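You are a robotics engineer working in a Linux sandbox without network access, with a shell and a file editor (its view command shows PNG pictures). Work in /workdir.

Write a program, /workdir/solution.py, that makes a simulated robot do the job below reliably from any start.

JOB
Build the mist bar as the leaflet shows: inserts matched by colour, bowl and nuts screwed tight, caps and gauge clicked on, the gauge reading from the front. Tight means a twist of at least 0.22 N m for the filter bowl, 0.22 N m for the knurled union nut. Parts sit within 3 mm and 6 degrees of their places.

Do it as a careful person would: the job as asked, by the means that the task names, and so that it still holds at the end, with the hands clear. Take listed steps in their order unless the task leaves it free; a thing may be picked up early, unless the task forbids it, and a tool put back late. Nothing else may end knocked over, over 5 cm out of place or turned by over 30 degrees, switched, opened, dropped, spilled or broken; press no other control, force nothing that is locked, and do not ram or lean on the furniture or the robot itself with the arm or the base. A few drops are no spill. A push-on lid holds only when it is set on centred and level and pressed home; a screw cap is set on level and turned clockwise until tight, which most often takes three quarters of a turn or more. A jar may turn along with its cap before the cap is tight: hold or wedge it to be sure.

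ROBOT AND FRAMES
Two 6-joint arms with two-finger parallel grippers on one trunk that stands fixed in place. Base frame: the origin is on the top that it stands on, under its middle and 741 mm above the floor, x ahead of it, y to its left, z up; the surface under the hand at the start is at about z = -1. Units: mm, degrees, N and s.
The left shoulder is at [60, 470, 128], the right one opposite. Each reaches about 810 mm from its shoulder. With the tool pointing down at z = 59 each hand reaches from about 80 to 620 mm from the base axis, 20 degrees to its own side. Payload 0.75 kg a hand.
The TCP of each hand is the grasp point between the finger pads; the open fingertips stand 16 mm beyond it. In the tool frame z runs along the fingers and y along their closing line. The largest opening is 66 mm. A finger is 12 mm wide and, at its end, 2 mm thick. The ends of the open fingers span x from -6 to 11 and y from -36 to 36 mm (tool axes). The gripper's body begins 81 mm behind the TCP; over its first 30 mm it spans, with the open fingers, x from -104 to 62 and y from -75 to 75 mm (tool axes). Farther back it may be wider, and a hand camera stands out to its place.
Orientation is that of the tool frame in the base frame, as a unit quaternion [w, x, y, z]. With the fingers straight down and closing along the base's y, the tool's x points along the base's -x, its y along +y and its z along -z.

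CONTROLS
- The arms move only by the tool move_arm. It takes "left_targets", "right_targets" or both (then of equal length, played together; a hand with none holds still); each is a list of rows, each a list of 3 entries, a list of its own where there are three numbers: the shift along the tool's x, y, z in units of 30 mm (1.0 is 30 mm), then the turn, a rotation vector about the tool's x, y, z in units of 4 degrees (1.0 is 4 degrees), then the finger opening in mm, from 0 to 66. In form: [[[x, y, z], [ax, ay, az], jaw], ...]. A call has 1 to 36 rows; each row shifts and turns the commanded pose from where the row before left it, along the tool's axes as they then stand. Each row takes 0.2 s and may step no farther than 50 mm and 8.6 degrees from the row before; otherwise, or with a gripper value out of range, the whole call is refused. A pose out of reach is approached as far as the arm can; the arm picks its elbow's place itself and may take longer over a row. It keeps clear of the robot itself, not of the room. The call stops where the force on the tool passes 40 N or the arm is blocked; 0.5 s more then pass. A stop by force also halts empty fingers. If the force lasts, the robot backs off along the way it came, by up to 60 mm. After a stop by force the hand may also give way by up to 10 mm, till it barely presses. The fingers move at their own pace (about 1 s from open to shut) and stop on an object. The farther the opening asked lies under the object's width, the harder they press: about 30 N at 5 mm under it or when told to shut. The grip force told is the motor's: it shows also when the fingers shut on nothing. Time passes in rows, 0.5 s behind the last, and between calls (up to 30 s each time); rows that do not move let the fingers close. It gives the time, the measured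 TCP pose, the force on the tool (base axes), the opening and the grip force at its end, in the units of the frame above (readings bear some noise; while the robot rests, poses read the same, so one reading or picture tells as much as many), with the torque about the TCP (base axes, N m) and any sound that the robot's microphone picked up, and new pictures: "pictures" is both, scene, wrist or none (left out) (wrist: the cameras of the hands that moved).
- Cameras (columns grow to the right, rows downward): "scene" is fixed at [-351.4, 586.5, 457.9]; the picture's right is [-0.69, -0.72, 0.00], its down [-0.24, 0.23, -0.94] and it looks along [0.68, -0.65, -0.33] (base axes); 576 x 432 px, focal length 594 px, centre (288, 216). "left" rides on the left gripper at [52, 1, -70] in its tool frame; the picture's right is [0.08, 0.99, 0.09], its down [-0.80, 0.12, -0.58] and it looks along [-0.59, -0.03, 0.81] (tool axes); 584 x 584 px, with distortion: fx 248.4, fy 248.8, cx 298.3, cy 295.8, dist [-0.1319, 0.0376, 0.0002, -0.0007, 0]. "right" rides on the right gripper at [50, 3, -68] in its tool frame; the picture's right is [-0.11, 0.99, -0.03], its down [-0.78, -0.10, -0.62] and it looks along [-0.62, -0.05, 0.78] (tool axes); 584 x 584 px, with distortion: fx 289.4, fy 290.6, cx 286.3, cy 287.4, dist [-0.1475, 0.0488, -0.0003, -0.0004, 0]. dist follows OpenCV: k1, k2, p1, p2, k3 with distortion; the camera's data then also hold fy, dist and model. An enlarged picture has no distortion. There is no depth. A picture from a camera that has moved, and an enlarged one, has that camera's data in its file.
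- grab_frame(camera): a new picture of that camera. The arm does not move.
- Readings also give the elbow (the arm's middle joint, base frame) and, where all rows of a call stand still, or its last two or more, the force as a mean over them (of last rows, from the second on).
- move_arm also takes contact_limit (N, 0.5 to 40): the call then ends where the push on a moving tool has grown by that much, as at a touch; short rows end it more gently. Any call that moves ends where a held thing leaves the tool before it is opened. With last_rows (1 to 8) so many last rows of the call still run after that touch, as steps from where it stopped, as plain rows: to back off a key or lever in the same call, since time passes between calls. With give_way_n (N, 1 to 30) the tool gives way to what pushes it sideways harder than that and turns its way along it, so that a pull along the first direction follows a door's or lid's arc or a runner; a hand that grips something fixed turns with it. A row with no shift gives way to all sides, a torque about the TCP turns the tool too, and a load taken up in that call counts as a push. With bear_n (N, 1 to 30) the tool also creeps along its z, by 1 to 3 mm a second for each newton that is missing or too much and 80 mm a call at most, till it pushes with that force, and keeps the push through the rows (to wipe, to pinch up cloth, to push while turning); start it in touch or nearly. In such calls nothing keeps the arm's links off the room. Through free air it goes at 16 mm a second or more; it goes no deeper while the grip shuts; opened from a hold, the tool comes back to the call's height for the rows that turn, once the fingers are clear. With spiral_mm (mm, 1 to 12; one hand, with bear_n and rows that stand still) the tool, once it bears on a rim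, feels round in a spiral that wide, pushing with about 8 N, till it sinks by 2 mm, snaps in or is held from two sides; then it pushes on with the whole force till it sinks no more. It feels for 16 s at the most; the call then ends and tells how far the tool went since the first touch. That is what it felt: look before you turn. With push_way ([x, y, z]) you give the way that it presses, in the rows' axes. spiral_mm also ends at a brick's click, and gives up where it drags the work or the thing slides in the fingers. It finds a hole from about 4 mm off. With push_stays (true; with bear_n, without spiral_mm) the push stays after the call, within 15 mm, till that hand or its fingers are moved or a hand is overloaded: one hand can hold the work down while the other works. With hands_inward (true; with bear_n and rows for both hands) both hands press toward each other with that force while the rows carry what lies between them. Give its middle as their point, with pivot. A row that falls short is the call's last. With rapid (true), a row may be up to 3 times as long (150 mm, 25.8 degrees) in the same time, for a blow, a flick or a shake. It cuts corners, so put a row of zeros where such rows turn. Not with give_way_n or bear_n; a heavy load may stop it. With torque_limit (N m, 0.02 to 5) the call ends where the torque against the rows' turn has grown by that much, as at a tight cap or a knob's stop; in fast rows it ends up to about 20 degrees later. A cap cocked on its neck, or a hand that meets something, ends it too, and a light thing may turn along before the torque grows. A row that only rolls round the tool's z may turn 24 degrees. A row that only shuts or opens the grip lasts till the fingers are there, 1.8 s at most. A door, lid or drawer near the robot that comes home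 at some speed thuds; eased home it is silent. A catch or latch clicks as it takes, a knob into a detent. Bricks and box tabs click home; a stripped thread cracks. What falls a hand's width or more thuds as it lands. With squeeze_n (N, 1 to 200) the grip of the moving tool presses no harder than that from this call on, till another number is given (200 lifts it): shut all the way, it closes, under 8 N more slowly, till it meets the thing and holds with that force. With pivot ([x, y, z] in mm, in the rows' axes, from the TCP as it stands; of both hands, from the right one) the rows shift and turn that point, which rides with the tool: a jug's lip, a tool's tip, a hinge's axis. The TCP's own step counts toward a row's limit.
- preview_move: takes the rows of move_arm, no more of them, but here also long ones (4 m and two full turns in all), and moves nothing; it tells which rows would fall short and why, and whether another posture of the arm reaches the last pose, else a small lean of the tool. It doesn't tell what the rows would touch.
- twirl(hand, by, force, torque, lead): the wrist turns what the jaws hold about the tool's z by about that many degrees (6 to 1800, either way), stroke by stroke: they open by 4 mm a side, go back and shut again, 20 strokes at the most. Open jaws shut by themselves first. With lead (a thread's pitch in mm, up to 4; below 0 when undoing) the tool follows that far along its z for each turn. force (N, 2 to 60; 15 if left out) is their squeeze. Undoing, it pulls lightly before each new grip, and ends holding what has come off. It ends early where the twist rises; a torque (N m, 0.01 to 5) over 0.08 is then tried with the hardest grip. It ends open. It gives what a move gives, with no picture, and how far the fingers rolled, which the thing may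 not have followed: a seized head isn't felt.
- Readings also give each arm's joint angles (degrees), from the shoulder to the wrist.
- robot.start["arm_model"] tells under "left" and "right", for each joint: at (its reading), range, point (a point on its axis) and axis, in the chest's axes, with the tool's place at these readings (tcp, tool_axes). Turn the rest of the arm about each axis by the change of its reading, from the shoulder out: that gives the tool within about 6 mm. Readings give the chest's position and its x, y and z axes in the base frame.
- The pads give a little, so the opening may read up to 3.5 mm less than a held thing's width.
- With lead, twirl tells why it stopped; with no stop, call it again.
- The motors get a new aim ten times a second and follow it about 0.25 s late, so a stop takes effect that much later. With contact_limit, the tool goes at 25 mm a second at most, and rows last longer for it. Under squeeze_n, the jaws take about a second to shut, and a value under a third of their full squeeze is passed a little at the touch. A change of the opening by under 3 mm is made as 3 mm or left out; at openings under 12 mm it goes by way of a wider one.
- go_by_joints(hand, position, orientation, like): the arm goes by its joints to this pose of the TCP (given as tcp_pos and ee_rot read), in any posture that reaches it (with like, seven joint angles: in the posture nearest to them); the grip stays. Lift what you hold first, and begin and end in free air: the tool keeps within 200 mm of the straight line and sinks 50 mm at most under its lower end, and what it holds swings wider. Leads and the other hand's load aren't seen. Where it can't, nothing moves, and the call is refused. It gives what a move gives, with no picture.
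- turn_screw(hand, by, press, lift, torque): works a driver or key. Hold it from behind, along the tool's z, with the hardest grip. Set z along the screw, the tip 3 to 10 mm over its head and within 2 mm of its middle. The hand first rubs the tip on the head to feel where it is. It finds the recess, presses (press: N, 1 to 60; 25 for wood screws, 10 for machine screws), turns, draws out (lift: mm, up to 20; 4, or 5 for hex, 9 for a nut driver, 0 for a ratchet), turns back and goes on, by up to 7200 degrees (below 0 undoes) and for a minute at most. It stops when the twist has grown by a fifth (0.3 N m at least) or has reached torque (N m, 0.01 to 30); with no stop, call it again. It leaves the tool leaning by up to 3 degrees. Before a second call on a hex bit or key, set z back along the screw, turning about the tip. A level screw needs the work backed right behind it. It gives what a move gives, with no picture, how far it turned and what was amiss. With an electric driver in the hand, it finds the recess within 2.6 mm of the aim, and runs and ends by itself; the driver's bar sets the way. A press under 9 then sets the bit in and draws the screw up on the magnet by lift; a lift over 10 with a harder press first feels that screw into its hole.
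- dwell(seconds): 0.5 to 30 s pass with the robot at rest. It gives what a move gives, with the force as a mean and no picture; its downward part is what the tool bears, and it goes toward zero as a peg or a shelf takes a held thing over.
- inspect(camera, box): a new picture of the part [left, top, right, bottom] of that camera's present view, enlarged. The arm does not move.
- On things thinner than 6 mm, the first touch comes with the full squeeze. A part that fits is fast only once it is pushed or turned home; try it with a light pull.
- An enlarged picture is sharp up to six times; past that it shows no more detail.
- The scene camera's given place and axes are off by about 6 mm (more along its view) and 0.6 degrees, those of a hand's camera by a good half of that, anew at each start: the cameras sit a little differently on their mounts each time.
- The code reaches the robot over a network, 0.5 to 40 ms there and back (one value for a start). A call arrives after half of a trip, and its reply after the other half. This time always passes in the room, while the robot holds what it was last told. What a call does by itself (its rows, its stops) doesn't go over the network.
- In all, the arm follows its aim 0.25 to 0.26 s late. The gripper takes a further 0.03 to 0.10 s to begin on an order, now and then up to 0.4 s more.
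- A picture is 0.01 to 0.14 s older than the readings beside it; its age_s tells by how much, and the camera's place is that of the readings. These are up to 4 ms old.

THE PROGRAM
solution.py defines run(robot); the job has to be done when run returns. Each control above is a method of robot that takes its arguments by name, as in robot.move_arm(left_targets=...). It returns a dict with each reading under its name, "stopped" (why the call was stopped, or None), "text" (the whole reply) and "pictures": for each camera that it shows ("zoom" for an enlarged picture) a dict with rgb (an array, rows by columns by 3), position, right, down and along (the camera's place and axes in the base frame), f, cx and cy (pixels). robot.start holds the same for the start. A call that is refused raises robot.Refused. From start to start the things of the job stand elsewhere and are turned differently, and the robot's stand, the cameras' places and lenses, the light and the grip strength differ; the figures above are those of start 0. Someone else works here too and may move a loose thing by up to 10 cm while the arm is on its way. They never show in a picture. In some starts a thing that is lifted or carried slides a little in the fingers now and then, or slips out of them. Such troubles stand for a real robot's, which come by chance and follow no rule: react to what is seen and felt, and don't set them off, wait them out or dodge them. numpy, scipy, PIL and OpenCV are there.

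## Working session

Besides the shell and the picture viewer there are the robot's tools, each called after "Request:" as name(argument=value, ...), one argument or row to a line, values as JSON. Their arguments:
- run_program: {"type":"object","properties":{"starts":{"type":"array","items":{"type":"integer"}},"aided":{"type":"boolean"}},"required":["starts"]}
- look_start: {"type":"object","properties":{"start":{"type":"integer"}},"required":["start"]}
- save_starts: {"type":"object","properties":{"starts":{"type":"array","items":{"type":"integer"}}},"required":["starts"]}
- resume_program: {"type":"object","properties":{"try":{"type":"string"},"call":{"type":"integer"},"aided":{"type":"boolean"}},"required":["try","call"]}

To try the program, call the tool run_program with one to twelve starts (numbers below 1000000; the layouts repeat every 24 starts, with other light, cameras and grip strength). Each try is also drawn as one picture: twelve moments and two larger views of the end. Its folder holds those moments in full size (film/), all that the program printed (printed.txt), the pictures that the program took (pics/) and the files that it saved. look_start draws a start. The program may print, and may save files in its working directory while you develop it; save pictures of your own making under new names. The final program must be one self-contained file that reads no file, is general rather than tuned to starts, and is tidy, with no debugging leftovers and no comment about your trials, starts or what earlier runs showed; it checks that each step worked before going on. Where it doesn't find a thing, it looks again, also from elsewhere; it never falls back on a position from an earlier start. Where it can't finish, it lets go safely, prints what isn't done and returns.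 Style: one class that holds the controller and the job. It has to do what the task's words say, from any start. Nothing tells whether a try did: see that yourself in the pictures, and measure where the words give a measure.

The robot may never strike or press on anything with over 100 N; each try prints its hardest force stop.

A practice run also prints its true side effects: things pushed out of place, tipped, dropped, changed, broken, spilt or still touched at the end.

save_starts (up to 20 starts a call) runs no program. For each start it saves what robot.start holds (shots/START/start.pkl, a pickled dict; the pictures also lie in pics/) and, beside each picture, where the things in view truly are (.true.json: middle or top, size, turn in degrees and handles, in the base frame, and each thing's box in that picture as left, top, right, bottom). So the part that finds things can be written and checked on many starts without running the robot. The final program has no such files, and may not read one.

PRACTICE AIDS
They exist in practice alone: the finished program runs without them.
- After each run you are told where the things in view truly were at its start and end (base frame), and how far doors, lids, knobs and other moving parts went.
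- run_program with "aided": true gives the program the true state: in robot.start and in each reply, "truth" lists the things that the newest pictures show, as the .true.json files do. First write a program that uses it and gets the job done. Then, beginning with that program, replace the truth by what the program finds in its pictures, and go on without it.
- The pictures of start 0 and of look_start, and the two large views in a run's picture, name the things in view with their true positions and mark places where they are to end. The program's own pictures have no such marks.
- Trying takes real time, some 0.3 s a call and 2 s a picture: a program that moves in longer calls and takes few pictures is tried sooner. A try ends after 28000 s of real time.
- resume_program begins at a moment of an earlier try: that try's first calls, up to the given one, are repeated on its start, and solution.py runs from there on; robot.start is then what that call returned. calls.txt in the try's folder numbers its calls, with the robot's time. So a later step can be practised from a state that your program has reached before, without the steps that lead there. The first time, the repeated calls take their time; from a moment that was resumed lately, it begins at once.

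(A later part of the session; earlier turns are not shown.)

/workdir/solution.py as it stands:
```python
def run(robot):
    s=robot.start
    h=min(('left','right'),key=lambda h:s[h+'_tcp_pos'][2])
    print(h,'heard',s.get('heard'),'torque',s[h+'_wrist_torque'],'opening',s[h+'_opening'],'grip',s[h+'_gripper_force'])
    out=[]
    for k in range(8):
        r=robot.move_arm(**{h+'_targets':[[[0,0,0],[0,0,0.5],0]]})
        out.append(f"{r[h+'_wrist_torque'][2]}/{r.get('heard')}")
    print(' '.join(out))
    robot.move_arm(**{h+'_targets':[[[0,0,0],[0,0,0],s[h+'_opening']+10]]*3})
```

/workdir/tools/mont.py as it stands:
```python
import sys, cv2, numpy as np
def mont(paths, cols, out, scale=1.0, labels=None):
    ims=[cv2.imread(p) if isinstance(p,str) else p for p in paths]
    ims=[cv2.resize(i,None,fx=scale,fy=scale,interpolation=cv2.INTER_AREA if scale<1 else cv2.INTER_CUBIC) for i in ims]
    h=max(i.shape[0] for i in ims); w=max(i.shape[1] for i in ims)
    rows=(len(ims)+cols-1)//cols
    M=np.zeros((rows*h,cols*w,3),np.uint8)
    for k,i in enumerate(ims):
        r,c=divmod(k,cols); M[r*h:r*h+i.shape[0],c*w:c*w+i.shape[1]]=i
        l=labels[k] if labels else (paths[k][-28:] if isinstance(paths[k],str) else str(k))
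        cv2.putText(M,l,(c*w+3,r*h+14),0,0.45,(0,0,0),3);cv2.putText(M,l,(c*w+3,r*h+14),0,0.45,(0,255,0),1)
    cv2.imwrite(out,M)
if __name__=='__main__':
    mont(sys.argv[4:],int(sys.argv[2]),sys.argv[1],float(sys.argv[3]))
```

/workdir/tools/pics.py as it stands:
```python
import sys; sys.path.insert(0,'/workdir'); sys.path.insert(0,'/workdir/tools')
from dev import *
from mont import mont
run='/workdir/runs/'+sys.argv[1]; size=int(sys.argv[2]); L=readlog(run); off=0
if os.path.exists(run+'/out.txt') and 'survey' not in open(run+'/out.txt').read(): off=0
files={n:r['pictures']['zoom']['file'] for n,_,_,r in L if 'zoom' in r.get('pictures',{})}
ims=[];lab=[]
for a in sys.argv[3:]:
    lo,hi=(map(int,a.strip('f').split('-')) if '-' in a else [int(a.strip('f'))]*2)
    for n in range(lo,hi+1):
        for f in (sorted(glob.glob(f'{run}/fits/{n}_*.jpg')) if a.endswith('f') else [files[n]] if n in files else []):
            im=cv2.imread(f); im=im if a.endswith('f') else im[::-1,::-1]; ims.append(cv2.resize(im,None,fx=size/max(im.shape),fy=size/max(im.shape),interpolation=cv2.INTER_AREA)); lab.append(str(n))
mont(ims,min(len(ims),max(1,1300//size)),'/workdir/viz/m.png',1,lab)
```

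```bash
cd /workdir && cp state/mist_074.py solution.py && cmp solution.py mist.py; grep -n "open(\|import \|start [0-9]\|trial\|debug" solution.py | head -40; sed -n 1,60p runs/073_start133/out.txt | cut -c1-160
```

```text
8:from collections import Counter
9:from functools import lru_cache
10:from itertools import combinations, permutations, product
11:from types import SimpleNamespace as Record
13:import cv2
14:import numpy as np
15:from scipy.linalg import block_diag
16:from scipy.sparse import coo_matrix
17:from scipy.sparse.csgraph import connected_components, dijkstra
18:from scipy.spatial import Delaunay, cKDTree
19:from scipy.spatial.transform import Rotation
1012:        trials = [(other.pose, self.resting_freedom(other, (4, 4, 2), 0.15, 0.01), 8, self.doubt(other))
1015:        return self.refit(guess, view, trials + self.leaning(guess), least)
1384:        trials = [(part.pose, freedom, 10, 0), (flipped, freedom, 10, 0.03)][:1 if part.kind in ("seal", "screen") else 2]
1385:        if not self.refit(part, self.look(arm, [part], 14), trials + self.leaning(part), self.sure(part)):
1401:    def refit(self, part, view, trials, least):
1402:        """Fit a part to a view in several trials, each a pose to start from, a freedom, a reach and a handicap by which
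1405:        for pose, freedom, reach, handicap in trials:
1423:        trials = [(part.pose, size * freedom, max(1.2, 4 * size), handicap)
1425:        trials += [(pinch @ frame(about_y(swung * DEG), UP * slid) @ inverse(pinch) @ part.pose, 2 * freedom, 8, 0.12)
1427:        if not self.refit(part, view, trials, self.sure(part)):
1448:        trials = [(part.pose, freedoms((0.7, 0.7, 2), (DEG, DEG, 0)), 6, 0), (part.pose, freedom, 8, 0.08)]
1449:        trials += [(neck.pose @ frame(turn(tilt), UP * level), freedom, 8, 0.14)
1451:        shows = self.refit(part, view, trials, self.sure(part))
63   confirm cap 0.63 d 0.0,0.0,0.3 r -0.2,-0.0 at 157.5,-287.8,1.4 #11 [0.63,0.09,0.11 0.63]
66   confirm seal 0.73 d -0.4,0.1,0.8 r -0.0,-0.1 at 295.5,356.7,9.5 #5 [0.73,0.73,0.71 0.73]
69   confirm cap 0.59 d -0.1,-0.1,1.1 r -0.2,0.0 at 171.4,-160.7,0.5 #10 [0.59,0.09,0.09 0.59]
71   confirm cap 0.55 d 0.5,0.0,0.4 r -0.2,0.1 at 145.2,-231.6,1.1 #2 [0.55,0.55,0.55 0.55]
74   confirm bowl 0.63 d 0.6,1.6,3.0 r 1.2,-3.7 at 413.1,455.9,13.9 #3 [0.09,0.10,0.08 0.63]
77   confirm riser 0.04 d 0.0,0.0,0.0 r 0.0,0.0 at -246.9,-145.0,-7.7 #1 [0.03,0.04,0.03 0.04] NO
79   confirm riser 0.05 d 0.0,0.0,0.0 r 0.0,0.0 at 182.5,-162.6,16.8 #5 [0.02,0.02,0.02 0.08] NO
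79 stock 16 missing ['riser'] ['screen 163,114,2 t92', 'bowl 383,466,12 t93']
79 survey scale 1.041 table -9.5 necks 262.9,162.0,-8.7 206.2,-94.8,-8.7 ['blue', 'red', 'green'] 170s
79 STEP seal 0 170s
79   plan left -48 392,144,-10 8s
82   locate bowl 0.68 d -1.5,0.6,0.2 r -0.0,0.2 at 414.5,456.2,14.6 #0 [0.68,0.30]
87   shut -1.3 31.0
89   grip bowl 0.59 d 0.1,0.1,1.1 r -0.4,1.1 at 418.4,462.9,57.8 #0 [0.59,0.59,0.59]
91   grip bowl 0.62 d 0.0,0.0,-0.2 r -0.0,-0.1 at 393.7,145.4,22.9 #0 [0.62,0.61,0.61]
97   press 4.9/3 1.6/3 -1.3/4 -1.3/5 -1.8/11 -1.6/-2 xy 0.3,1.4
99   plan left 0  0s
101   locate seal 0.68 d -0.2,-0.1,0.1 r 0.4,0.1 at 295.7,356.6,9.4 #0 [0.68]
109   unsettled reach_down 2.3,-0.7,1.6 -0.1,-0.5,0.2 F 8,-3,18
111   shut -0.3 14.8
113   grip seal 0.69 d -2.4,0.4,0.2 r 0.1,0.0 at 296.4,357.1,51.7 #0 [0.69,0.69,0.69]
114   ! DROP seal 299,152,122
114 SETBACK RuntimeError('the seal slipped out of the fingers')
118   neck filter 0.36 d 0.8,0.2,0.1 r 0.0,0.0 at 262.6,162.8,-8.8 
118   fitted seal 0.39 d 0.0,0.0,0.0 r 0.0,0.0 at 262.6,162.8,42.3 #0 [0.39,0.39,0.39 0.43] NO
120   neck filter 0.39 d -0.3,0.3,0.7 r 0.0,0.0 at 263.2,162.9,-9.4 
120   fitted seal 0.24 d 0.0,0.0,0.0 r 0.0,0.0 at 263.2,162.9,41.7 #0 [0.24,0.23,0.23 0.26] NO
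122   neck filter 0.37 d -0.2,-0.8,0.3 r 0.0,0.0 at 262.6,162.3,-9.2 
122   fitted seal 0.37 d 0.0,0.0,0.0 r 0.0,0.0 at 262.6,162.3,41.8 #1 [0.26,0.37,0.35 0.39] NO
122 recovered []
122 STEP seal 0 247s
128 stock 2 missing ['seal', 'riser'] []
134 stock 2 missing ['seal', 'riser'] []
142   confirm riser 0.10 d 0.0,0.0,0.0 r 0.0,0.0 at 284.6,414.0,-8.1 #5 [0.11,0.14,0.09 0.19] NO
144   confirm riser 0.17 d 0.0,0.0,0.0 r 0.0,0.0 at 269.4,412.0,-3.8 #1 [0.10,0.17,0.09 0.20] NO
144 stock 2 missing ['seal', 'riser'] []
150 stock 2 missing ['seal', 'riser'] []
160   confirm riser 0.05 d 0.0,0.0,0.0 r 0.0,0.0 at 350.7,189.6,-0.3 #5 [0.02,0.03,0.02 0.05] NO
160 stock 2 missing ['seal', 'riser'] []
169   confirm riser 0.09 d 0.0,0.0,0.0 r 0.0,0.0 at 107.5,-105.5,23.7 #6 [0.03,0.03,0.05 0.09] NO
171   confirm riser 0.12 d 0.0,0.0,0.0 r 0.0,0.0 at 93.6,-130.2,0.5 #1 [0.07,0.12,0.03 0.16] NO
171 stock 2 missing ['seal', 'riser'] []
178 stock 2 missing ['seal'] ['riser 416,-156,41 t0']
185 stock 1 missing ['seal'] []
191 stock 1 missing ['seal'] []
198 stock 1 missing ['seal'] []
204 stock 1 missing ['seal'] []
211 stock 1 missing ['seal'] []
217 stock 1 missing ['seal'] []
224 stock 1 missing ['seal'] []
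230 stock 1 missing ['seal'] []
230 SETBACK LookupError("the seal isn't found")
232   neck filter 0.35 d 0.5,0.3,-0.5 r 0.0,0.0 at 262.7,163.0,-8.8 
232   fitted seal 0.39 d 0.0,0.0,0.0 r 0.0,0.0 at 262.7,163.0,42.3 #0 [0.39,0.39,0.38 0.42] NO
234   neck filter 0.40 d 0.2,0.1,0.6 r 0.0,0.0 at 262.8,163.3,-9.3 
234   fitted seal 0.24 d 0.0,0.0,0.0 r 0.0,0.0 at 262.8,163.3,41.7 #0 [0.24,0.25,0.24 0.28] NO
236   neck filter 0.37 d -0.7,-0.6,0.2 r 0.0,0.0 at 262.7,162.3,-9.3 
236   fitted seal 0.48 d 0.0,0.0,0.0 r 0.0,0.0 at 262.7,162.3,41.8 #6 [0.25,0.38,0.36 0.48] NO
236 recovered []
236 STEP seal 0 408s
```

```bash
cd /workdir && python3 tools/pics.py 073_start133 400 123-128 && cat tools/t_stock.py; cat src/20_shape*
```

```text
"""replay a run's survey up to take_stock, cache it, then list the guesses against truth"""
import sys; sys.path.insert(0,'/workdir/tools')
from label import *
class Loose(Replay):
    """replay that follows the log picture by picture"""
    def __getattr__(s,name):
        def f(**kw):
            if name=='inspect':
                s.n+=1
                while s.L[s.n][1]!='inspect': s.n+=1
                return s.load(s.L[s.n][3])
            k=s.n+1
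            k=min(k,len(s.L)-1)
            while k<len(s.L)-1 and s.L[k][1]!='inspect': k+=1
            while 'clock' not in s.L[k][3]: k-=1
            return dict(s.L[k][3],pictures={},stopped=None)
        return f
def surveyed(run):
    f=f'/workdir/runs/{run}/survey.pkl'
    if not os.path.exists(f):
        b=MistBarBuilder(Loose('/workdir/runs/'+run)); b.take_stock=lambda v,*a:setattr(b,'V',v); b.survey(); b.survey_views=[]
        for v in b.V: v.tones={}; v.codes=None
        save_state(b,f)
    return blank(f)
if __name__=='__main__':
  for run in sys.argv[1:]:
    b=surveyed(run); n=int(run.split('start')[1]); T=[t for t in truth(n) if t['name'] in KIND]; G=[]; f=b.fit; t0=time.time()
    def spy(th,*a): th[0].at=b.middle(th[0]); th[0].score=f(th,*a); G.append(th[0]); return th[0].score
    good=lambda g:any(KIND[t['name']]==g.kind and np.linalg.norm((b.middle(g)-t['centre'])*(1,1,.3))<14 and abs(abs(g.pose[2,2])-abs(np.cos(t['tilt']*DEG)))<.4 for t in T)
    C=[]; b.fit=spy; b.confirm=lambda g,R:C.append(g) or [setattr(g,'pose',r.pose) for r in R if good(r)]!=[]; b.take_stock(b.V,b.necks[2].pose[:3,3],640)
    def s(g): return f'{g.score:.2f}/{g.likeness:.2f}'.replace('0.','.')
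    print(run,f'{time.time()-t0:.0f}s looks',len(C),' '.join(p.kind[:3]+('-MISSING' if p.pose is None else s(g)+('' if good(p) else '-WRONG')) for p in b.parts for g in [next((g for g in G if g.pose is p.pose),None)] if g is None or g.worth<.65 or g.worth==1 or not good(p)))
    print('    false:',' '.join(f"{g.kind}{np.arccos(g.pose[2,2].clip(-1,1))/DEG:.0f}:{s(g)}@{next((l.kind for l in b.placed() if b.overlap(l,g)),F(b.middle(g),0))}" for g in sorted(G,key=lambda g:-g.worth) if not good(g) and g.worth>.45)[:160],flush=True)
    if os.environ.get('V'): print('   ',[f'{s(g)} {F(g.at,0)}>{F(b.middle(g),0)}' for g in G if g.kind=='cap' and g.pose[2,2]>.9][:8],[F(t['centre'],0) for t in T if KIND[t['name']]=='cap'],b.table)


@lru_cache(None)
def distance_map(kind):
    """Signed distance from a shape's surface, by height (from -20) and radius, eight cells to the mm."""
    solid = np.zeros((960, 400), np.uint8)
    cv2.fillPoly(solid, [((np.array(SHAPES[kind]) + (0, 20)) * 8).round().astype(np.int32)], 1)
    return (cv2.distanceTransform(1 - solid, cv2.DIST_L2, 5) - cv2.distanceTransform(solid, cv2.DIST_L2, 5)) / 8


def circle(radius, height, angles):
    return np.stack(np.broadcast_arrays(radius * np.cos(angles), radius * np.sin(angles), height), -1)


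def box_corners(low, high):
    return np.array(list(product(*zip(low, high))), float)


def box_surface(low, high, spacing):
    marks = [np.linspace(a, b, int((b - a) / spacing) + 2) for a, b in zip(low, high)]
    points = np.stack(np.meshgrid(*marks), -1).reshape(-1, 3)
    return points[((points == low) | (points == high)).any(1)]


def lathe(profile, spacing):
    """Points on the surface that a profile of radii and heights sweeps."""
    corners = np.array(profile, float)
    marks = np.vstack([np.linspace(a, b, int(np.linalg.norm(b - a) / spacing) + 2)[1:]
                       for a, b in zip(corners[:-1], corners[1:])])
    return np.vstack([circle(r, z, np.linspace(0, 2 * np.pi, int(6.3 * r / spacing) + 2)[1:]) for r, z in marks])


@lru_cache(None)
def skin(kind):
    return lathe(SHAPES[kind] + SHAPES[kind][:1], 4.5)


def finger_corners(jaw, side):
    """The corners of each section of a finger, in the tool frame."""
    return np.array([[(x, side * (jaw / 2 + y), z) for x in (back - 0.5, front + 0.5) for y in (inner, outer)]
                     for z, back, front, inner, outer in FINGER])


def tone_of(tone, rgb):
    """How well, from 0 to 1, each pixel of a plan shows a tone. The later tones count against the surroundings."""
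    red, green, blue = cv2.split(rgb.astype(np.float32))

    def standing_out(values, size):
        return cv2.morphologyEx(cv2.blur(values, (2, 2)), cv2.MORPH_TOPHAT, np.ones((size, size), np.uint8))

    measure, low, high = {
        "red": (lambda: (red - green - 0.6 * np.abs(green - blue)) / (red + 40), 0.13, 0.3),
        "green": (lambda: (green - np.maximum(red, blue)) / (green + 40), 0.06, 0.22),
        "blue": (lambda: (np.minimum(blue, 2 * green) - red) / (blue + 40), 0.17, 0.36),
        "amber": (lambda: (np.minimum(red, green) - blue) / (green + 40), 0.2, 0.38),
        "pale": (lambda: red, 125, 170),
        "white": (lambda: standing_out(np.log(np.minimum(blue, 1.2 * red) + 20), 21), 0.25, 0.65),
        "yellow": (lambda: standing_out(np.minimum(red, green) - blue - np.maximum(0, red - green), 13), 10, 50),
        "dark": (lambda: standing_out(-np.log(np.maximum(np.maximum(red, green), blue) + 20), 21), 0.1, 0.8),
        "dot": (lambda: cv2.dilate(standing_out(-np.minimum(red, green), 5), np.ones((3, 3))), 12, 60),
    }[tone]
    return np.clip((measure() - low) / (high - low), 0, 1)


def stencil(kind, scale, tilt, yaw):
    """A filter that answers to a part's shape on the plan: its inside less the band around it."""
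    radii, heights = np.array(SHAPES[kind]).T * scale
    x, y = np.meshgrid(*[np.arange(-22, 23) * CELL] * 2)
    if abs(np.cos(tilt)) > 0.5:
        outside = np.hypot(x, y) - radii.max()
        if radii.min() > 0:
            outside = np.maximum(outside, radii.min() - 1 - np.hypot(x, y))
        inside = outside < 0
    else:
        along, across = x * np.cos(yaw) + y * np.sin(yaw), y * np.cos(yaw) - x * np.sin(yaw)
        outside = np.maximum(np.abs(along) - heights.max() / 2, np.abs(across) - 0.9 * radii.max())
        inside = (outside < 0) & (np.abs(along) >= (21 * scale if kind == "screen" else 0))
    band = (outside > 2) & (outside < 10)
    return (inside / inside.sum() - 0.8 * band / band.sum()).astype(np.float32)


def peaks(values, count, least):
    """Rows and columns of the highest local peaks."""
    rows, columns = np.nonzero((values >= cv2.dilate(values, np.ones((13, 13)))) & (values > least))
    order = np.argsort(-values[rows, columns])[:count]
    return list(zip(rows[order], columns[order]))
```

View /workdir/viz/m.png

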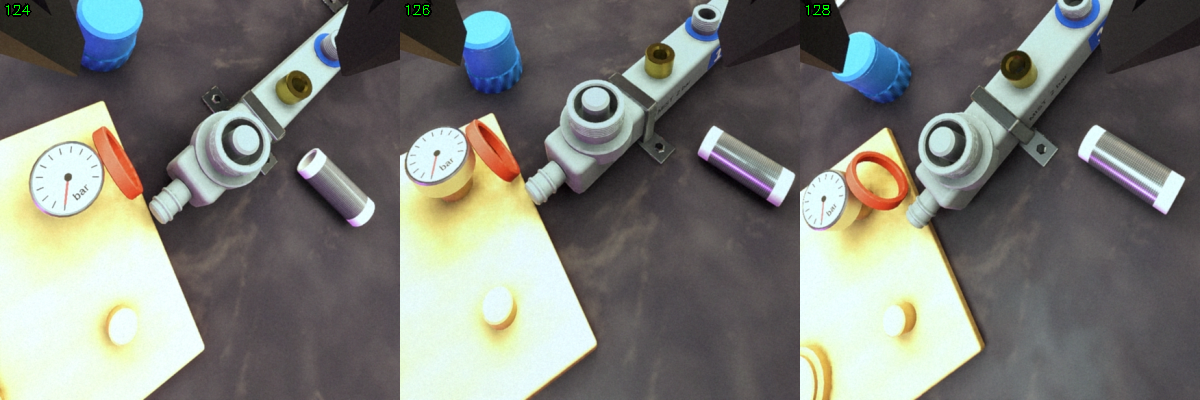

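Request:
run_program(
  starts=[150,151,152,153,154,155,156,157],
)

```text
start 150: the program ran to its end; ended at 1629 s after 1306 calls; force stops 0; side effects: none; picture: runs/080_start150/film.png
truly, at the start (base frame, mm): filter seal middle [215.0, 345.0, 14.0], turned -40.0 degrees; filter screen middle [433.0, 72.0, 19.0], turned 25.0 degrees; flow insert middle [64.0, -228.0, 14.0], turned -179.0 degrees; riser tube middle [440.0, 16.0, 24.0], turned 151.0 degrees; flow insert middle [130.0, -132.0, 14.0], turned -1.0 degrees; riser tube middle [280.0, -407.0, 24.0], turned 39.0 degrees; flow insert middle [97.0, -180.0, 14.0], turned 125.0 degrees; riser tube middle [395.0, -242.0, 24.0], turned -71.0 degrees; filter bowl middle [288.0, 466.0, 20.0], turned 66.0 degrees; pressure gauge middle [352.0, 269.0, 9.0], turned -81.0 degrees; knurled union nut middle [232.0, -198.0, 10.0], turned 154.0 degrees; mist cap middle [172.0, -167.0, 10.0], turned 140.0 degrees; knurled union nut middle [182.0, -255.0, 10.0], turned 37.0 degrees; mist cap middle [155.0, -204.0, 10.0], turned 51.0 degrees; knurled union nut middle [147.0, -290.0, 10.0], turned -75.0 degrees; mist cap middle [124.0, -262.0, 10.0], turned -33.0 degrees
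truly, at the end (base frame, mm): filter seal middle [278.0, 144.0, 43.0], turned -35.0 degrees; filter screen middle [278.0, 143.0, 68.0], turned 13.0 degrees; riser tube middle [267.0, 19.0, 88.0], turned -44.0 degrees; riser tube middle [258.0, -101.0, 88.0], turned 63.0 degrees; riser tube middle [262.0, -42.0, 88.0], turned -65.0 degrees; filter bowl middle [278.0, 143.0, 75.0], turned 0.0 degrees; pressure gauge middle [272.0, 78.0, 59.0], turned -94.0 degrees; knurled union nut middle [258.0, -101.0, 53.0], turned -15.0 degrees; mist cap middle [267.0, 19.0, 122.0], turned 163.0 degrees; knurled union nut middle [263.0, -41.0, 53.0], turned -142.0 degrees; mist cap middle [262.0, -42.0, 122.0], turned 52.0 degrees; knurled union nut middle [268.0, 18.0, 53.0], turned 62.0 degrees; mist cap middle [258.0, -101.0, 122.0], turned -44.0 degrees; filter parts board middle [272.0, 342.0, 5.0], turned -50.0 degrees; thumb nut middle [312.0, 805.0, 91.0], turned -95.0 degrees; outlet parts board middle [165.0, -226.0, 1.0], turned -125.0 degrees
A bowl is tight at 0.73 N m.
A nut is tight at 0.43 N m.
A nut is tight at 0.44 N m.
A nut is tight at 0.39 N m.
The mist bar is built.

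start 151: the program ran to its end; ended at 1733 s after 1374 calls; force stops 0; side effects: none; picture: runs/080_start151/film.png
truly, at the start (base frame, mm): filter seal middle [232.0, 440.0, 23.0], turned -88.0 degrees; filter screen middle [123.0, 130.0, 28.0], turned 130.0 degrees; flow insert middle [62.0, -212.0, 23.0], turned -56.0 degrees; riser tube middle [387.0, -180.0, 33.0], turned 7.0 degrees; flow insert middle [119.0, -109.0, 23.0], turned -173.0 degrees; riser tube middle [319.0, -6.0, 33.0], turned -87.0 degrees; flow insert middle [90.0, -160.0, 23.0], turned -146.0 degrees; filter bowl middle [317.0, 418.0, 32.0], turned 92.0 degrees; pressure gauge middle [331.0, 281.0, 18.0], turned 14.0 degrees; knurled union nut middle [238.0, -158.0, 19.0], turned 111.0 degrees; mist cap middle [164.0, -147.0, 19.0], turned 2.0 degrees; knurled union nut middle [186.0, -207.0, 19.0], turned 158.0 degrees; mist cap middle [128.0, -189.0, 19.0], turned -56.0 degrees; knurled union nut middle [163.0, -276.0, 19.0], turned -99.0 degrees; mist cap middle [111.0, -251.0, 19.0], turned 80.0 degrees; leaflet middle [541.0, -31.0, 133.0], turned -94.0 degrees
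truly, at the end (base frame, mm): filter seal middle [191.0, 190.0, 52.0], turned -105.0 degrees; riser tube middle [187.0, 2.0, 98.0], turned 28.0 degrees; riser tube middle [188.0, 63.0, 98.0], turned -110.0 degrees; riser tube middle [185.0, -59.0, 98.0], turned -171.0 degrees; filter bowl middle [191.0, 190.0, 85.0], turned 90.0 degrees; pressure gauge middle [189.0, 124.0, 69.0], turned -90.0 degrees; knurled union nut middle [188.0, 63.0, 63.0], turned -99.0 degrees; mist cap middle [185.0, -59.0, 133.0], turned -4.0 degrees; knurled union nut middle [185.0, -59.0, 63.0], turned 164.0 degrees; mist cap middle [187.0, 2.0, 133.0], turned -88.0 degrees; knurled union nut middle [187.0, 2.0, 63.0], turned -99.0 degrees; mist cap middle [188.0, 63.0, 133.0], turned -127.0 degrees; filter parts board middle [275.0, 400.0, 14.0], turned -91.0 degrees
A bowl is tight at 0.49 N m.
A nut is tight at 0.45 N m.
A nut is tight at 0.42 N m.
A nut is tight at 0.49 N m.
The mist bar is built.

start 152: the program ran to its end; ended at 1702 s after 1321 calls; force stops 0; side effects: none; picture: runs/080_start152/film.png
truly, at the start (base frame, mm): filter seal middle [299.0, 279.0, 22.0], turned -73.0 degrees; filter screen middle [22.0, 155.0, 28.0], turned -39.0 degrees; flow insert middle [171.0, -364.0, 22.0], turned 145.0 degrees; riser tube middle [384.0, 32.0, 33.0], turned -137.0 degrees; flow insert middle [135.0, -251.0, 22.0], turned -126.0 degrees; riser tube middle [100.0, -89.0, 33.0], turned 147.0 degrees; flow insert middle [162.0, -304.0, 22.0], turned 117.0 degrees; riser tube middle [394.0, -327.0, 33.0], turned -133.0 degrees; filter bowl middle [440.0, 415.0, 22.0], turned 109.0 degrees; pressure gauge middle [388.0, 201.0, 35.0], turned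 74.0 degrees; knurled union nut middle [281.0, -233.0, 17.0], turned 166.0 degrees; mist cap middle [199.0, -237.0, 18.0], turned -116.0 degrees; knurled union nut middle [267.0, -290.0, 17.0], turned -74.0 degrees; mist cap middle [225.0, -294.0, 18.0], turned -27.0 degrees; knurled union nut middle [280.0, -349.0, 17.0], turned -82.0 degrees; mist cap middle [218.0, -360.0, 18.0], turned -26.0 degrees
truly, at the end (base frame, mm): filter seal middle [235.0, 170.0, 52.0], turned -92.0 degrees; riser tube middle [225.0, 38.0, 100.0], turned -155.0 degrees; riser tube middle [220.0, -25.0, 100.0], turned 131.0 degrees; riser tube middle [215.0, -88.0, 100.0], turned -88.0 degrees; filter bowl middle [235.0, 170.0, 87.0], turned 6.0 degrees; pressure gauge middle [229.0, 101.0, 70.0], turned -94.0 degrees; knurled union nut middle [225.0, 38.0, 63.0], turned -12.0 degrees; mist cap middle [215.0, -88.0, 137.0], turned -106.0 degrees; knurled union nut middle [215.0, -88.0, 63.0], turned -89.0 degrees; knurled union nut middle [220.0, -25.0, 63.0], turned -90.0 degrees; mist cap middle [220.0, -25.0, 137.0], turned -35.0 degrees; outlet parts board middle [247.0, -290.0, 8.0], turned -81.0 degrees; filter parts board middle [345.0, 241.0, 12.0], turned -86.0 degrees
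A bowl is tight at 0.49 N m.
A nut is tight at 0.47 N m.
A nut is tight at 0.41 N m.
A nut is tight at 0.40 N m.
The mist bar is built.

start 153: the program ran to its end; ended at 1428 s after 1119 calls; force stops 0; side effects: none; picture: runs/080_start153/film.png
truly, at the start (base frame, mm): filter seal middle [147.0, 302.0, 20.0], turned 91.0 degrees; filter screen middle [355.0, 233.0, 26.0], turned -75.0 degrees; flow insert middle [205.0, -365.0, 20.0], turned 113.0 degrees; riser tube middle [169.0, -201.0, 32.0], turned -129.0 degrees; flow insert middle [215.0, -242.0, 20.0], turned -125.0 degrees; riser tube middle [346.0, 99.0, 32.0], turned 113.0 degrees; flow insert middle [222.0, -328.0, 20.0], turned -165.0 degrees; riser tube middle [112.0, -320.0, 32.0], turned -49.0 degrees; filter bowl middle [240.0, 301.0, 30.0], turned 88.0 degrees; pressure gauge middle [262.0, 217.0, 25.0], turned -156.0 degrees; knurled union nut middle [316.0, -249.0, 16.0], turned -16.0 degrees; mist cap middle [265.0, -251.0, 17.0], turned -51.0 degrees; knurled union nut middle [310.0, -300.0, 16.0], turned -59.0 degrees; mist cap middle [270.0, -309.0, 17.0], turned 145.0 degrees; knurled union nut middle [311.0, -382.0, 16.0], turned 130.0 degrees; mist cap middle [266.0, -370.0, 17.0], turned 47.0 degrees
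truly, at the end (base frame, mm): filter seal middle [230.0, 100.0, 51.0], turned 125.0 degrees; filter screen middle [230.0, 99.0, 78.0], turned -99.0 degrees; riser tube middle [235.0, -34.0, 99.0], turned 89.0 degrees; riser tube middle [241.0, -160.0, 99.0], turned -38.0 degrees; filter bowl middle [229.0, 99.0, 86.0], turned 179.0 degrees; pressure gauge middle [233.0, 30.0, 68.0], turned -87.0 degrees; knurled union nut middle [235.0, -33.0, 62.0], turned -8.0 degrees; knurled union nut middle [238.0, -97.0, 62.0], turned -81.0 degrees; knurled union nut middle [241.0, -160.0, 62.0], turned 144.0 degrees; outlet parts board middle [296.0, -310.0, 6.0], turned -95.0 degrees; filter parts board middle [200.0, 276.0, 11.0], turned -72.0 degrees
A bowl is tight at 0.73 N m.
A nut is tight at 0.39 N m.
A nut is tight at 0.39 N m.
A nut is tight at 0.41 N m.
Setback: the gauge slipped out of the fingers
The mist bar is built.

start 154: the program ran to its end; ended at 1675 s after 1366 calls; force stops 0; side effects: none; picture: runs/080_start154/film.png
truly, at the start (base frame, mm): filter seal middle [300.0, 444.0, 21.0], turned -105.0 degrees; filter screen middle [338.0, 53.0, 27.0], turned 40.0 degrees; flow insert middle [107.0, -219.0, 21.0], turned 19.0 degrees; riser tube middle [366.0, -265.0, 32.0], turned 112.0 degrees; flow insert middle [129.0, -101.0, 21.0], turned -176.0 degrees; riser tube middle [412.0, -157.0, 32.0], turned 96.0 degrees; flow insert middle [118.0, -160.0, 21.0], turned -35.0 degrees; riser tube middle [428.0, 87.0, 32.0], turned 67.0 degrees; filter bowl middle [389.0, 557.0, 21.0], turned 72.0 degrees; pressure gauge middle [369.0, 347.0, 26.0], turned 170.0 degrees; knurled union nut middle [237.0, -133.0, 17.0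], turned -32.0 degrees; mist cap middle [206.0, -97.0, 18.0], turned 13.0 degrees; knurled union nut middle [241.0, -188.0, 17.0], turned -92.0 degrees; mist cap middle [159.0, -177.0, 18.0], turned -18.0 degrees; knurled union nut middle [226.0, -244.0, 17.0], turned 20.0 degrees; mist cap middle [165.0, -228.0, 18.0], turned 144.0 degrees
truly, at the end (base frame, mm): filter seal middle [244.0, 194.0, 51.0], turned -149.0 degrees; filter screen middle [243.0, 194.0, 77.0], turned 42.0 degrees; riser tube middle [265.0, -59.0, 98.0], turned 129.0 degrees; riser tube middle [260.0, 2.0, 98.0], turned 130.0 degrees; riser tube middle [254.0, 64.0, 98.0], turned 44.0 degrees; filter bowl middle [243.0, 194.0, 85.0], turned -61.0 degrees; pressure gauge middle [249.0, 126.0, 68.0], turned -85.0 degrees; knurled union nut middle [254.0, 64.0, 62.0], turned -165.0 degrees; mist cap middle [260.0, 2.0, 134.0], turned -49.0 degrees; knurled union nut middle [265.0, -59.0, 62.0], turned 126.0 degrees; mist cap middle [254.0, 64.0, 134.0], turned -168.0 degrees; knurled union nut middle [260.0, 2.0, 62.0], turned -153.0 degrees; mist cap middle [265.0, -59.0, 134.0], turned 174.0 degrees; filter parts board middle [345.0, 407.0, 12.0], turned -88.0 degrees
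Setback: the bowl isn't where it was seen
A bowl is tight at 0.61 N m.
A nut is tight at 0.41 N m.
A nut is tight at 0.53 N m.
A nut is tight at 0.43 N m.
Setback: the cap sits askew
The mist bar is built.

start 155: the program ran to its end; ended at 1656 s after 1345 calls; force stops 0; side effects: none; picture: runs/080_start155/film.png
truly, at the start (base frame, mm): filter seal middle [112.0, -290.0, 18.0], turned -67.0 degrees; filter screen middle [-63.0, -185.0, 25.0], turned 110.0 degrees; flow insert middle [590.0, 179.0, 18.0], turned -178.0 degrees; riser tube middle [369.0, 490.0, 30.0], turned 118.0 degrees; flow insert middle [516.0, 105.0, 18.0], turned 97.0 degrees; riser tube middle [296.0, 55.0, 30.0], turned -102.0 degrees; flow insert middle [553.0, 154.0, 18.0], turned 132.0 degrees; riser tube middle [201.0, 150.0, 30.0], turned -131.0 degrees; filter bowl middle [43.0, -248.0, 35.0], turned -47.0 degrees; pressure gauge middle [86.0, -174.0, 32.0], turned 47.0 degrees; knurled union nut middle [423.0, 181.0, 14.0], turned 107.0 degrees; mist cap middle [483.0, 142.0, 15.0], turned -22.0 degrees; knurled union nut middle [477.0, 215.0, 14.0], turned -19.0 degrees; mist cap middle [512.0, 196.0, 15.0], turned -106.0 degrees; knurled union nut middle [489.0, 264.0, 14.0], turned -11.0 degrees; mist cap middle [545.0, 239.0, 15.0], turned 145.0 degrees
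truly, at the end (base frame, mm): filter seal middle [137.0, -38.0, 49.0], turned 34.0 degrees; flow insert middle [222.0, 64.0, 61.0], turned -2.0 degrees; riser tube middle [302.0, 162.0, 97.0], turned 60.0 degrees; riser tube middle [222.0, 64.0, 97.0], turned -125.0 degrees; flow insert middle [302.0, 161.0, 61.0], turned 115.0 degrees; riser tube middle [262.0, 113.0, 97.0], turned -150.0 degrees; filter bowl middle [137.0, -38.0, 84.0], turned 82.0 degrees; pressure gauge middle [181.0, 16.0, 66.0], turned 50.0 degrees; knurled union nut middle [222.0, 64.0, 60.0], turned 13.0 degrees; mist cap middle [222.0, 64.0, 133.0], turned -117.0 degrees; knurled union nut middle [262.0, 113.0, 60.0], turned -81.0 degrees; mist cap middle [261.0, 113.0, 133.0], turned -131.0 degrees; knurled union nut middle [302.0, 161.0, 60.0], turned -84.0 degrees; mist cap middle [302.0, 162.0, 133.0], turned 120.0 degrees
A bowl is tight at 0.90 N m.
Setback: the insert doesn't sit between the fingers as planned
Setback: the riser doesn't go home
Setback: the riser doesn't go home
A nut is tight at 0.42 N m.
A nut is tight at 0.44 N m.
Setback: the nut isn't where it was seen
A nut is tight at 0.39 N m.
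The mist bar is built.

start 156: the program ran to its end; ended at 1456 s after 1121 calls; force stops 0; side effects: none; picture: runs/080_start156/film.png
truly, at the start (base frame, mm): filter seal middle [126.0, -321.0, 15.0], turned -64.0 degrees; filter screen middle [-91.0, -267.0, 21.0], turned -97.0 degrees; flow insert middle [307.0, 195.0, 15.0], turned 94.0 degrees; riser tube middle [246.0, -44.0, 26.0], turned -113.0 degrees; flow insert middle [260.0, 95.0, 15.0], turned 168.0 degrees; riser tube middle [79.0, 35.0, 26.0], turned -121.0 degrees; flow insert middle [305.0, 159.0, 15.0], turned -42.0 degrees; riser tube middle [88.0, 244.0, 26.0], turned 121.0 degrees; filter bowl middle [76.0, -271.0, 25.0], turned 51.0 degrees; pressure gauge middle [19.0, -168.0, 10.0], turned -90.0 degrees; knurled union nut middle [175.0, 144.0, 11.0], turned 160.0 degrees; mist cap middle [225.0, 117.0, 12.0], turned 2.0 degrees; knurled union nut middle [210.0, 206.0, 11.0], turned 66.0 degrees; mist cap middle [258.0, 185.0, 12.0], turned 118.0 degrees; knurled union nut middle [217.0, 266.0, 11.0], turned -34.0 degrees; mist cap middle [282.0, 242.0, 12.0], turned -34.0 degrees
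truly, at the end (base frame, mm): filter seal middle [92.0, -162.0, 45.0], turned -19.0 degrees; flow insert middle [122.0, -39.0, 56.0], turned 69.0 degrees; riser tube middle [122.0, -39.0, 91.0], turned -132.0 degrees; flow insert middle [137.0, 20.0, 56.0], turned 149.0 degrees; riser tube middle [137.0, 20.0, 91.0], turned 149.0 degrees; flow insert middle [152.0, 79.0, 56.0], turned -68.0 degrees; riser tube middle [151.0, 79.0, 91.0], turned 114.0 degrees; filter bowl middle [92.0, -162.0, 78.0], turned -164.0 degrees; pressure gauge middle [108.0, -98.0, 61.0], turned 77.0 degrees; knurled union nut middle [151.0, 79.0, 55.0], turned 69.0 degrees; mist cap middle [122.0, -39.0, 125.0], turned -57.0 degrees; knurled union nut middle [122.0, -39.0, 55.0], turned 52.0 degrees; mist cap middle [137.0, 20.0, 125.0], turned 122.0 degrees; knurled union nut middle [137.0, 20.0, 55.0], turned -43.0 degrees; mist cap middle [151.0, 79.0, 125.0], turned -84.0 degrees; outlet parts board middle [228.0, 191.0, 2.0], turned 67.0 degrees
Setback: the right hand is held up on its way
A bowl is tight at 0.96 N m.
A nut is tight at 0.38 N m.
A nut is tight at 0.38 N m.
A nut is tight at 0.38 N m.
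The mist bar is built.

start 157: the program ran to its end; ended at 1852 s after 1356 calls; force stops 0; side effects: none; picture: runs/080_start157/film.png
truly, at the start (base frame, mm): filter seal middle [296.0, 354.0, 16.0], turned -20.0 degrees; filter screen middle [163.0, 111.0, 4.0], turned -96.0 degrees; flow insert middle [81.0, -279.0, 16.0], turned 92.0 degrees; riser tube middle [362.0, -220.0, 28.0], turned 95.0 degrees; flow insert middle [116.0, -160.0, 16.0], turned 159.0 degrees; riser tube middle [417.0, -174.0, 28.0], turned -123.0 degrees; flow insert middle [99.0, -220.0, 16.0], turned 0.0 degrees; riser tube middle [104.0, -305.0, 11.0], turned 159.0 degrees; filter bowl middle [384.0, 463.0, 16.0], turned 75.0 degrees; pressure gauge middle [334.0, 240.0, 30.0], turned -97.0 degrees; knurled union nut middle [233.0, -206.0, 12.0], turned -31.0 degrees; mist cap middle [171.0, -163.0, 13.0], turned -81.0 degrees; knurled union nut middle [217.0, -265.0, 12.0], turned -45.0 degrees; mist cap middle [145.0, -234.0, 13.0], turned 15.0 degrees; knurled union nut middle [205.0, -316.0, 12.0], turned -29.0 degrees; mist cap middle [157.0, -290.0, 13.0], turned 93.0 degrees
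truly, at the end (base frame, mm): filter seal middle [262.0, 159.0, 47.0], turned -50.0 degrees; filter screen middle [262.0, 160.0, 74.0], turned 83.0 degrees; riser tube middle [220.0, -35.0, 96.0], turned 124.0 degrees; riser tube middle [233.0, 28.0, 96.0], turned -91.0 degrees; riser tube middle [205.0, -98.0, 96.0], turned 12.0 degrees; filter bowl middle [263.0, 160.0, 83.0], turned 125.0 degrees; pressure gauge middle [247.0, 91.0, 65.0], turned -102.0 degrees; knurled union nut middle [233.0, 28.0, 59.0], turned -133.0 degrees; mist cap middle [220.0, -35.0, 133.0], turned 172.0 degrees; knurled union nut middle [219.0, -35.0, 59.0], turned 3.0 degrees; mist cap middle [233.0, 28.0, 133.0], turned 108.0 degrees; knurled union nut middle [205.0, -98.0, 59.0], turned 12.0 degrees; mist cap middle [205.0, -98.0, 133.0], turned 92.0 degrees; filter parts board middle [318.0, 297.0, 7.0], turned -116.0 degrees; outlet parts board middle [184.0, -244.0, 2.0], turned -106.0 degrees
Setback: the screen doesn't sit between the fingers as planned
Setback: the screen slipped out of the fingers
A bowl is tight at 1.11 N m.
A nut is tight at 0.49 N m.
A nut is tight at 0.42 N m.
A nut is tight at 0.41 N m.
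Setback: the cap isn't where it was seen
The mist bar is built.
```

```bash
cd /workdir
python3 tools/tent.py d 080; cp viz/m.png viz/leaf.png
python3 tools/inserts.py "080_start150 278 143 258 -101 53" "080_start151 191 190 185 -59 63" "080_start152 235 170 215 -88 63" "080_start153 229 99 241 -160 62" "080_start154 243 194 265 -59 62" "080_start155 137 -38 302 162 60" "080_start156 92 -162 151 79 55" "080_start157 263 160 205 -98 59"; cp viz/m.png viz/ins.png
ls runs/080_start153/film
python3 - <<'EOF'
import glob,os,cv2,numpy as np
rows=[]
for r in('080_start152','080_start153'):
    f=sorted(glob.glob(f'/workdir/runs/{r}/film/*.png'))
    rows.append(np.hstack([cv2.resize(cv2.imread(x),(576,432)) for x in f[-2:]]))
cv2.imwrite('/workdir/viz/ends.png',np.vstack(rows))
EOF
```

```text
00_0s.png
01_41s.png
02_95s.png
03_161s.png
04_231s.png
05_355s.png
06_488s.png
07_749s.png
08_876s.png
09_1026s.png
10_1262s.png
11_1428s.png
```

View /workdir/viz/ends.png

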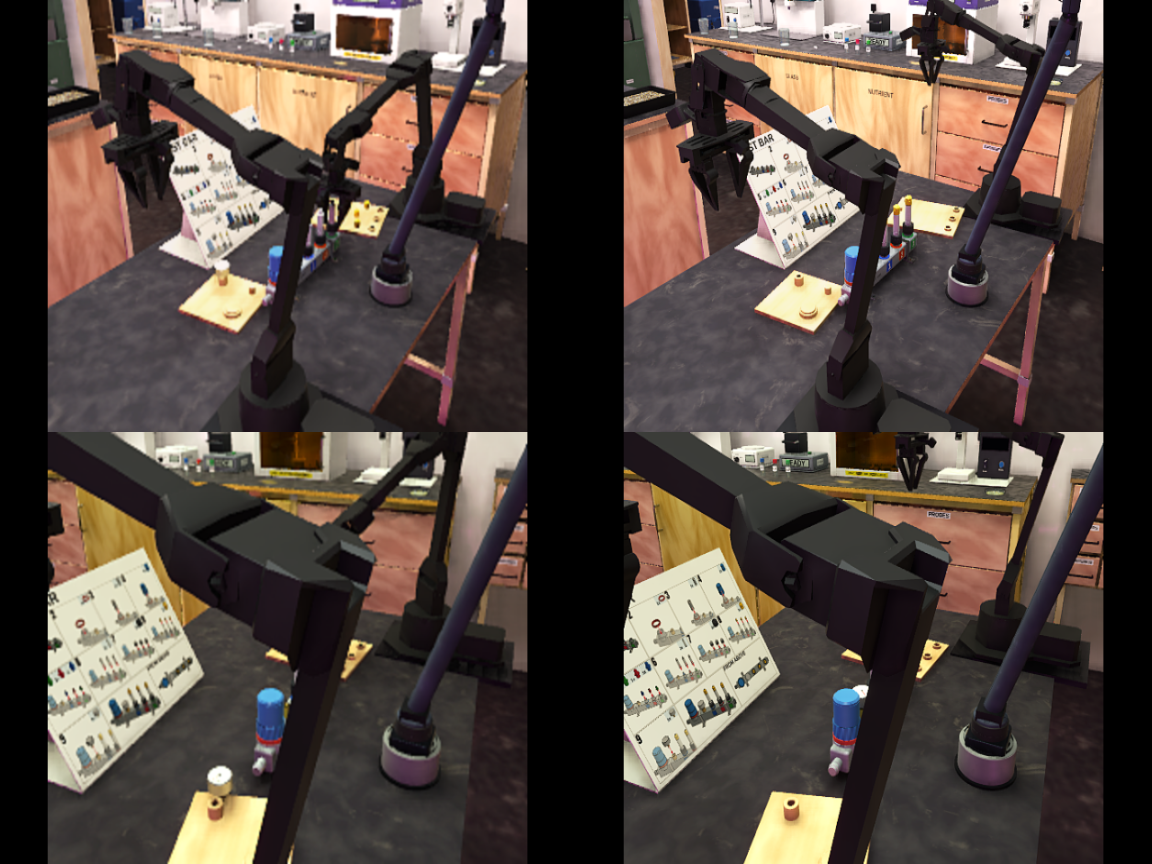

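View /workdir/viz/ins.png

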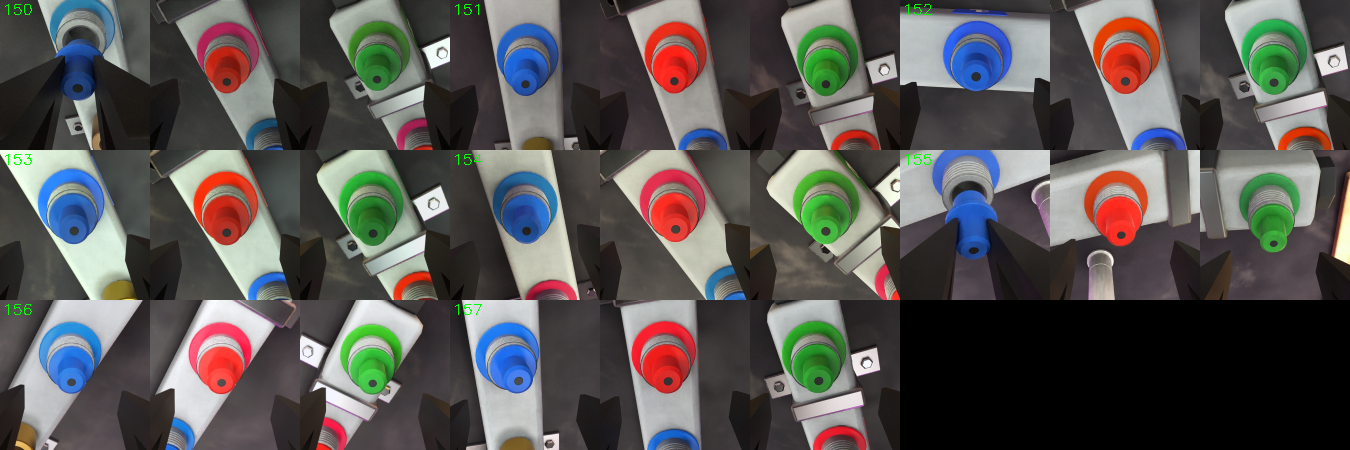

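View /workdir/viz/leaf.png

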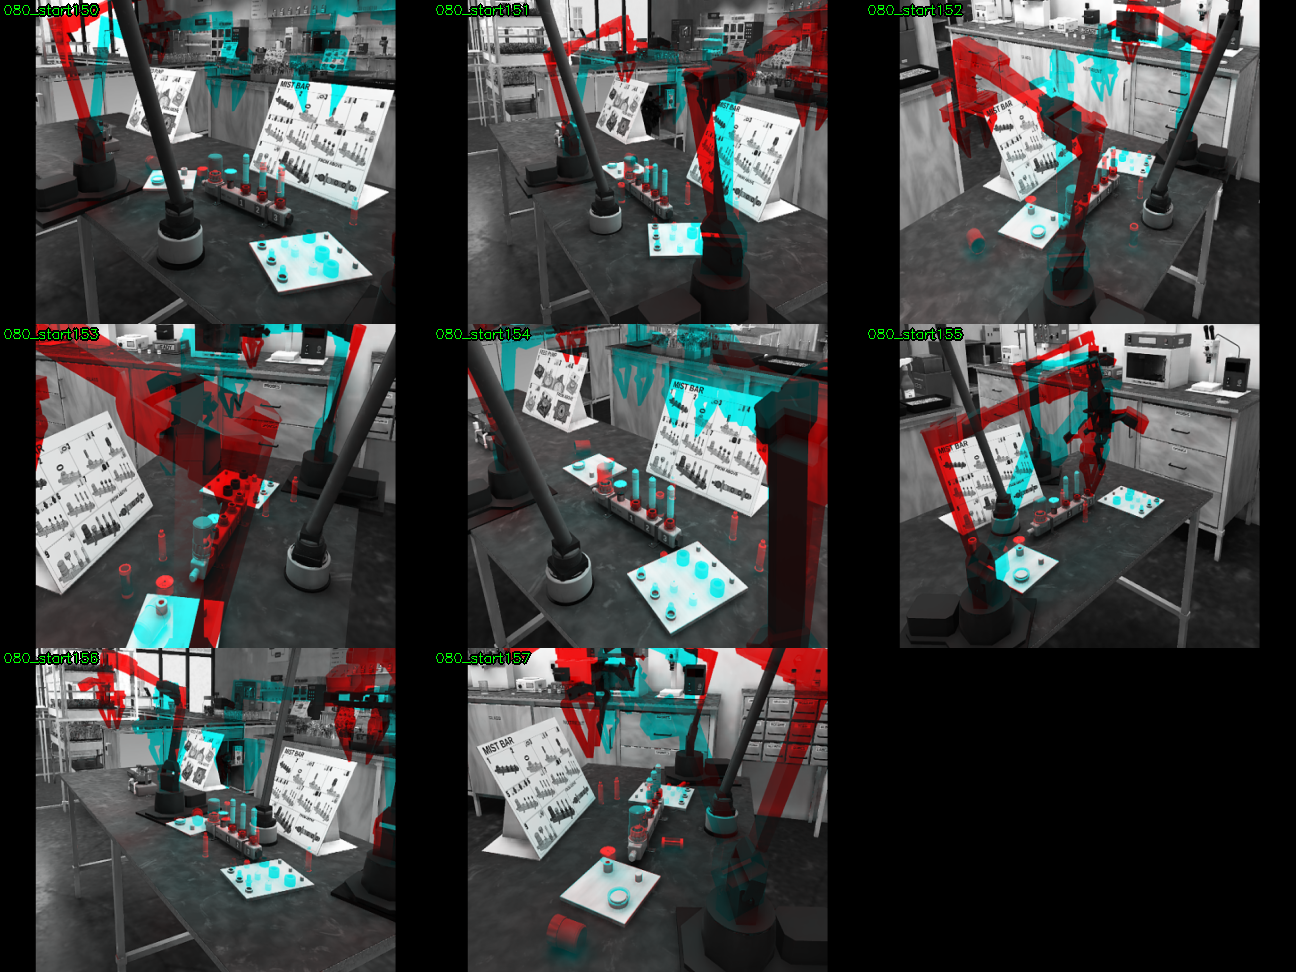

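```bash
cd /workdir; awk '$4=="inspect"{ if($1-p>55) print p, $1; p=$1}' runs/080_start157/calls.txt | tr '\n' ';'; echo; tail -14 runs/080_start153/calls.txt | tr '\n' ';'; echo; tail -10 runs/080_start152/calls.txt | tr '\n' ';'
```

```text
281 416;730 845;895 1015;1060 1181;
1106 1410.0 s move_arm;1107 1410.9 s move_arm;1108 1411.8 s move_arm;1109 1412.8 s move_arm;1110 1413.7 s move_arm;1111 1414.6 s move_arm;1112 1415.5 s move_arm;1113 1416.7 s move_arm;1114 1418.0 s move_arm;1115 1419.9 s move_arm;1116 1421.2 s move_arm;1117 1421.2 s inspect;1118 1424.1 s move_arm;1119 1428.1 s move_arm;
1312 1687.4 s move_arm;1313 1688.3 s move_arm;1314 1689.3 s move_arm;1315 1690.4 s move_arm;1316 1691.8 s move_arm;1317 1693.7 s move_arm;1318 1695.0 s move_arm;1319 1695.1 s inspect;1320 1697.9 s move_arm;1321 1701.7 s move_arm;
```

```bash
cd /workdir && cat > solution.py <<'EOF'
def run(robot):
    s=robot.start
    r=robot.dwell(seconds=1)
    print('heard',s.get('heard'),r.get('heard'),'left torque',s.get('left_wrist_torque'),r['left_wrist_torque'])
EOF
```

```text
(no output)
```

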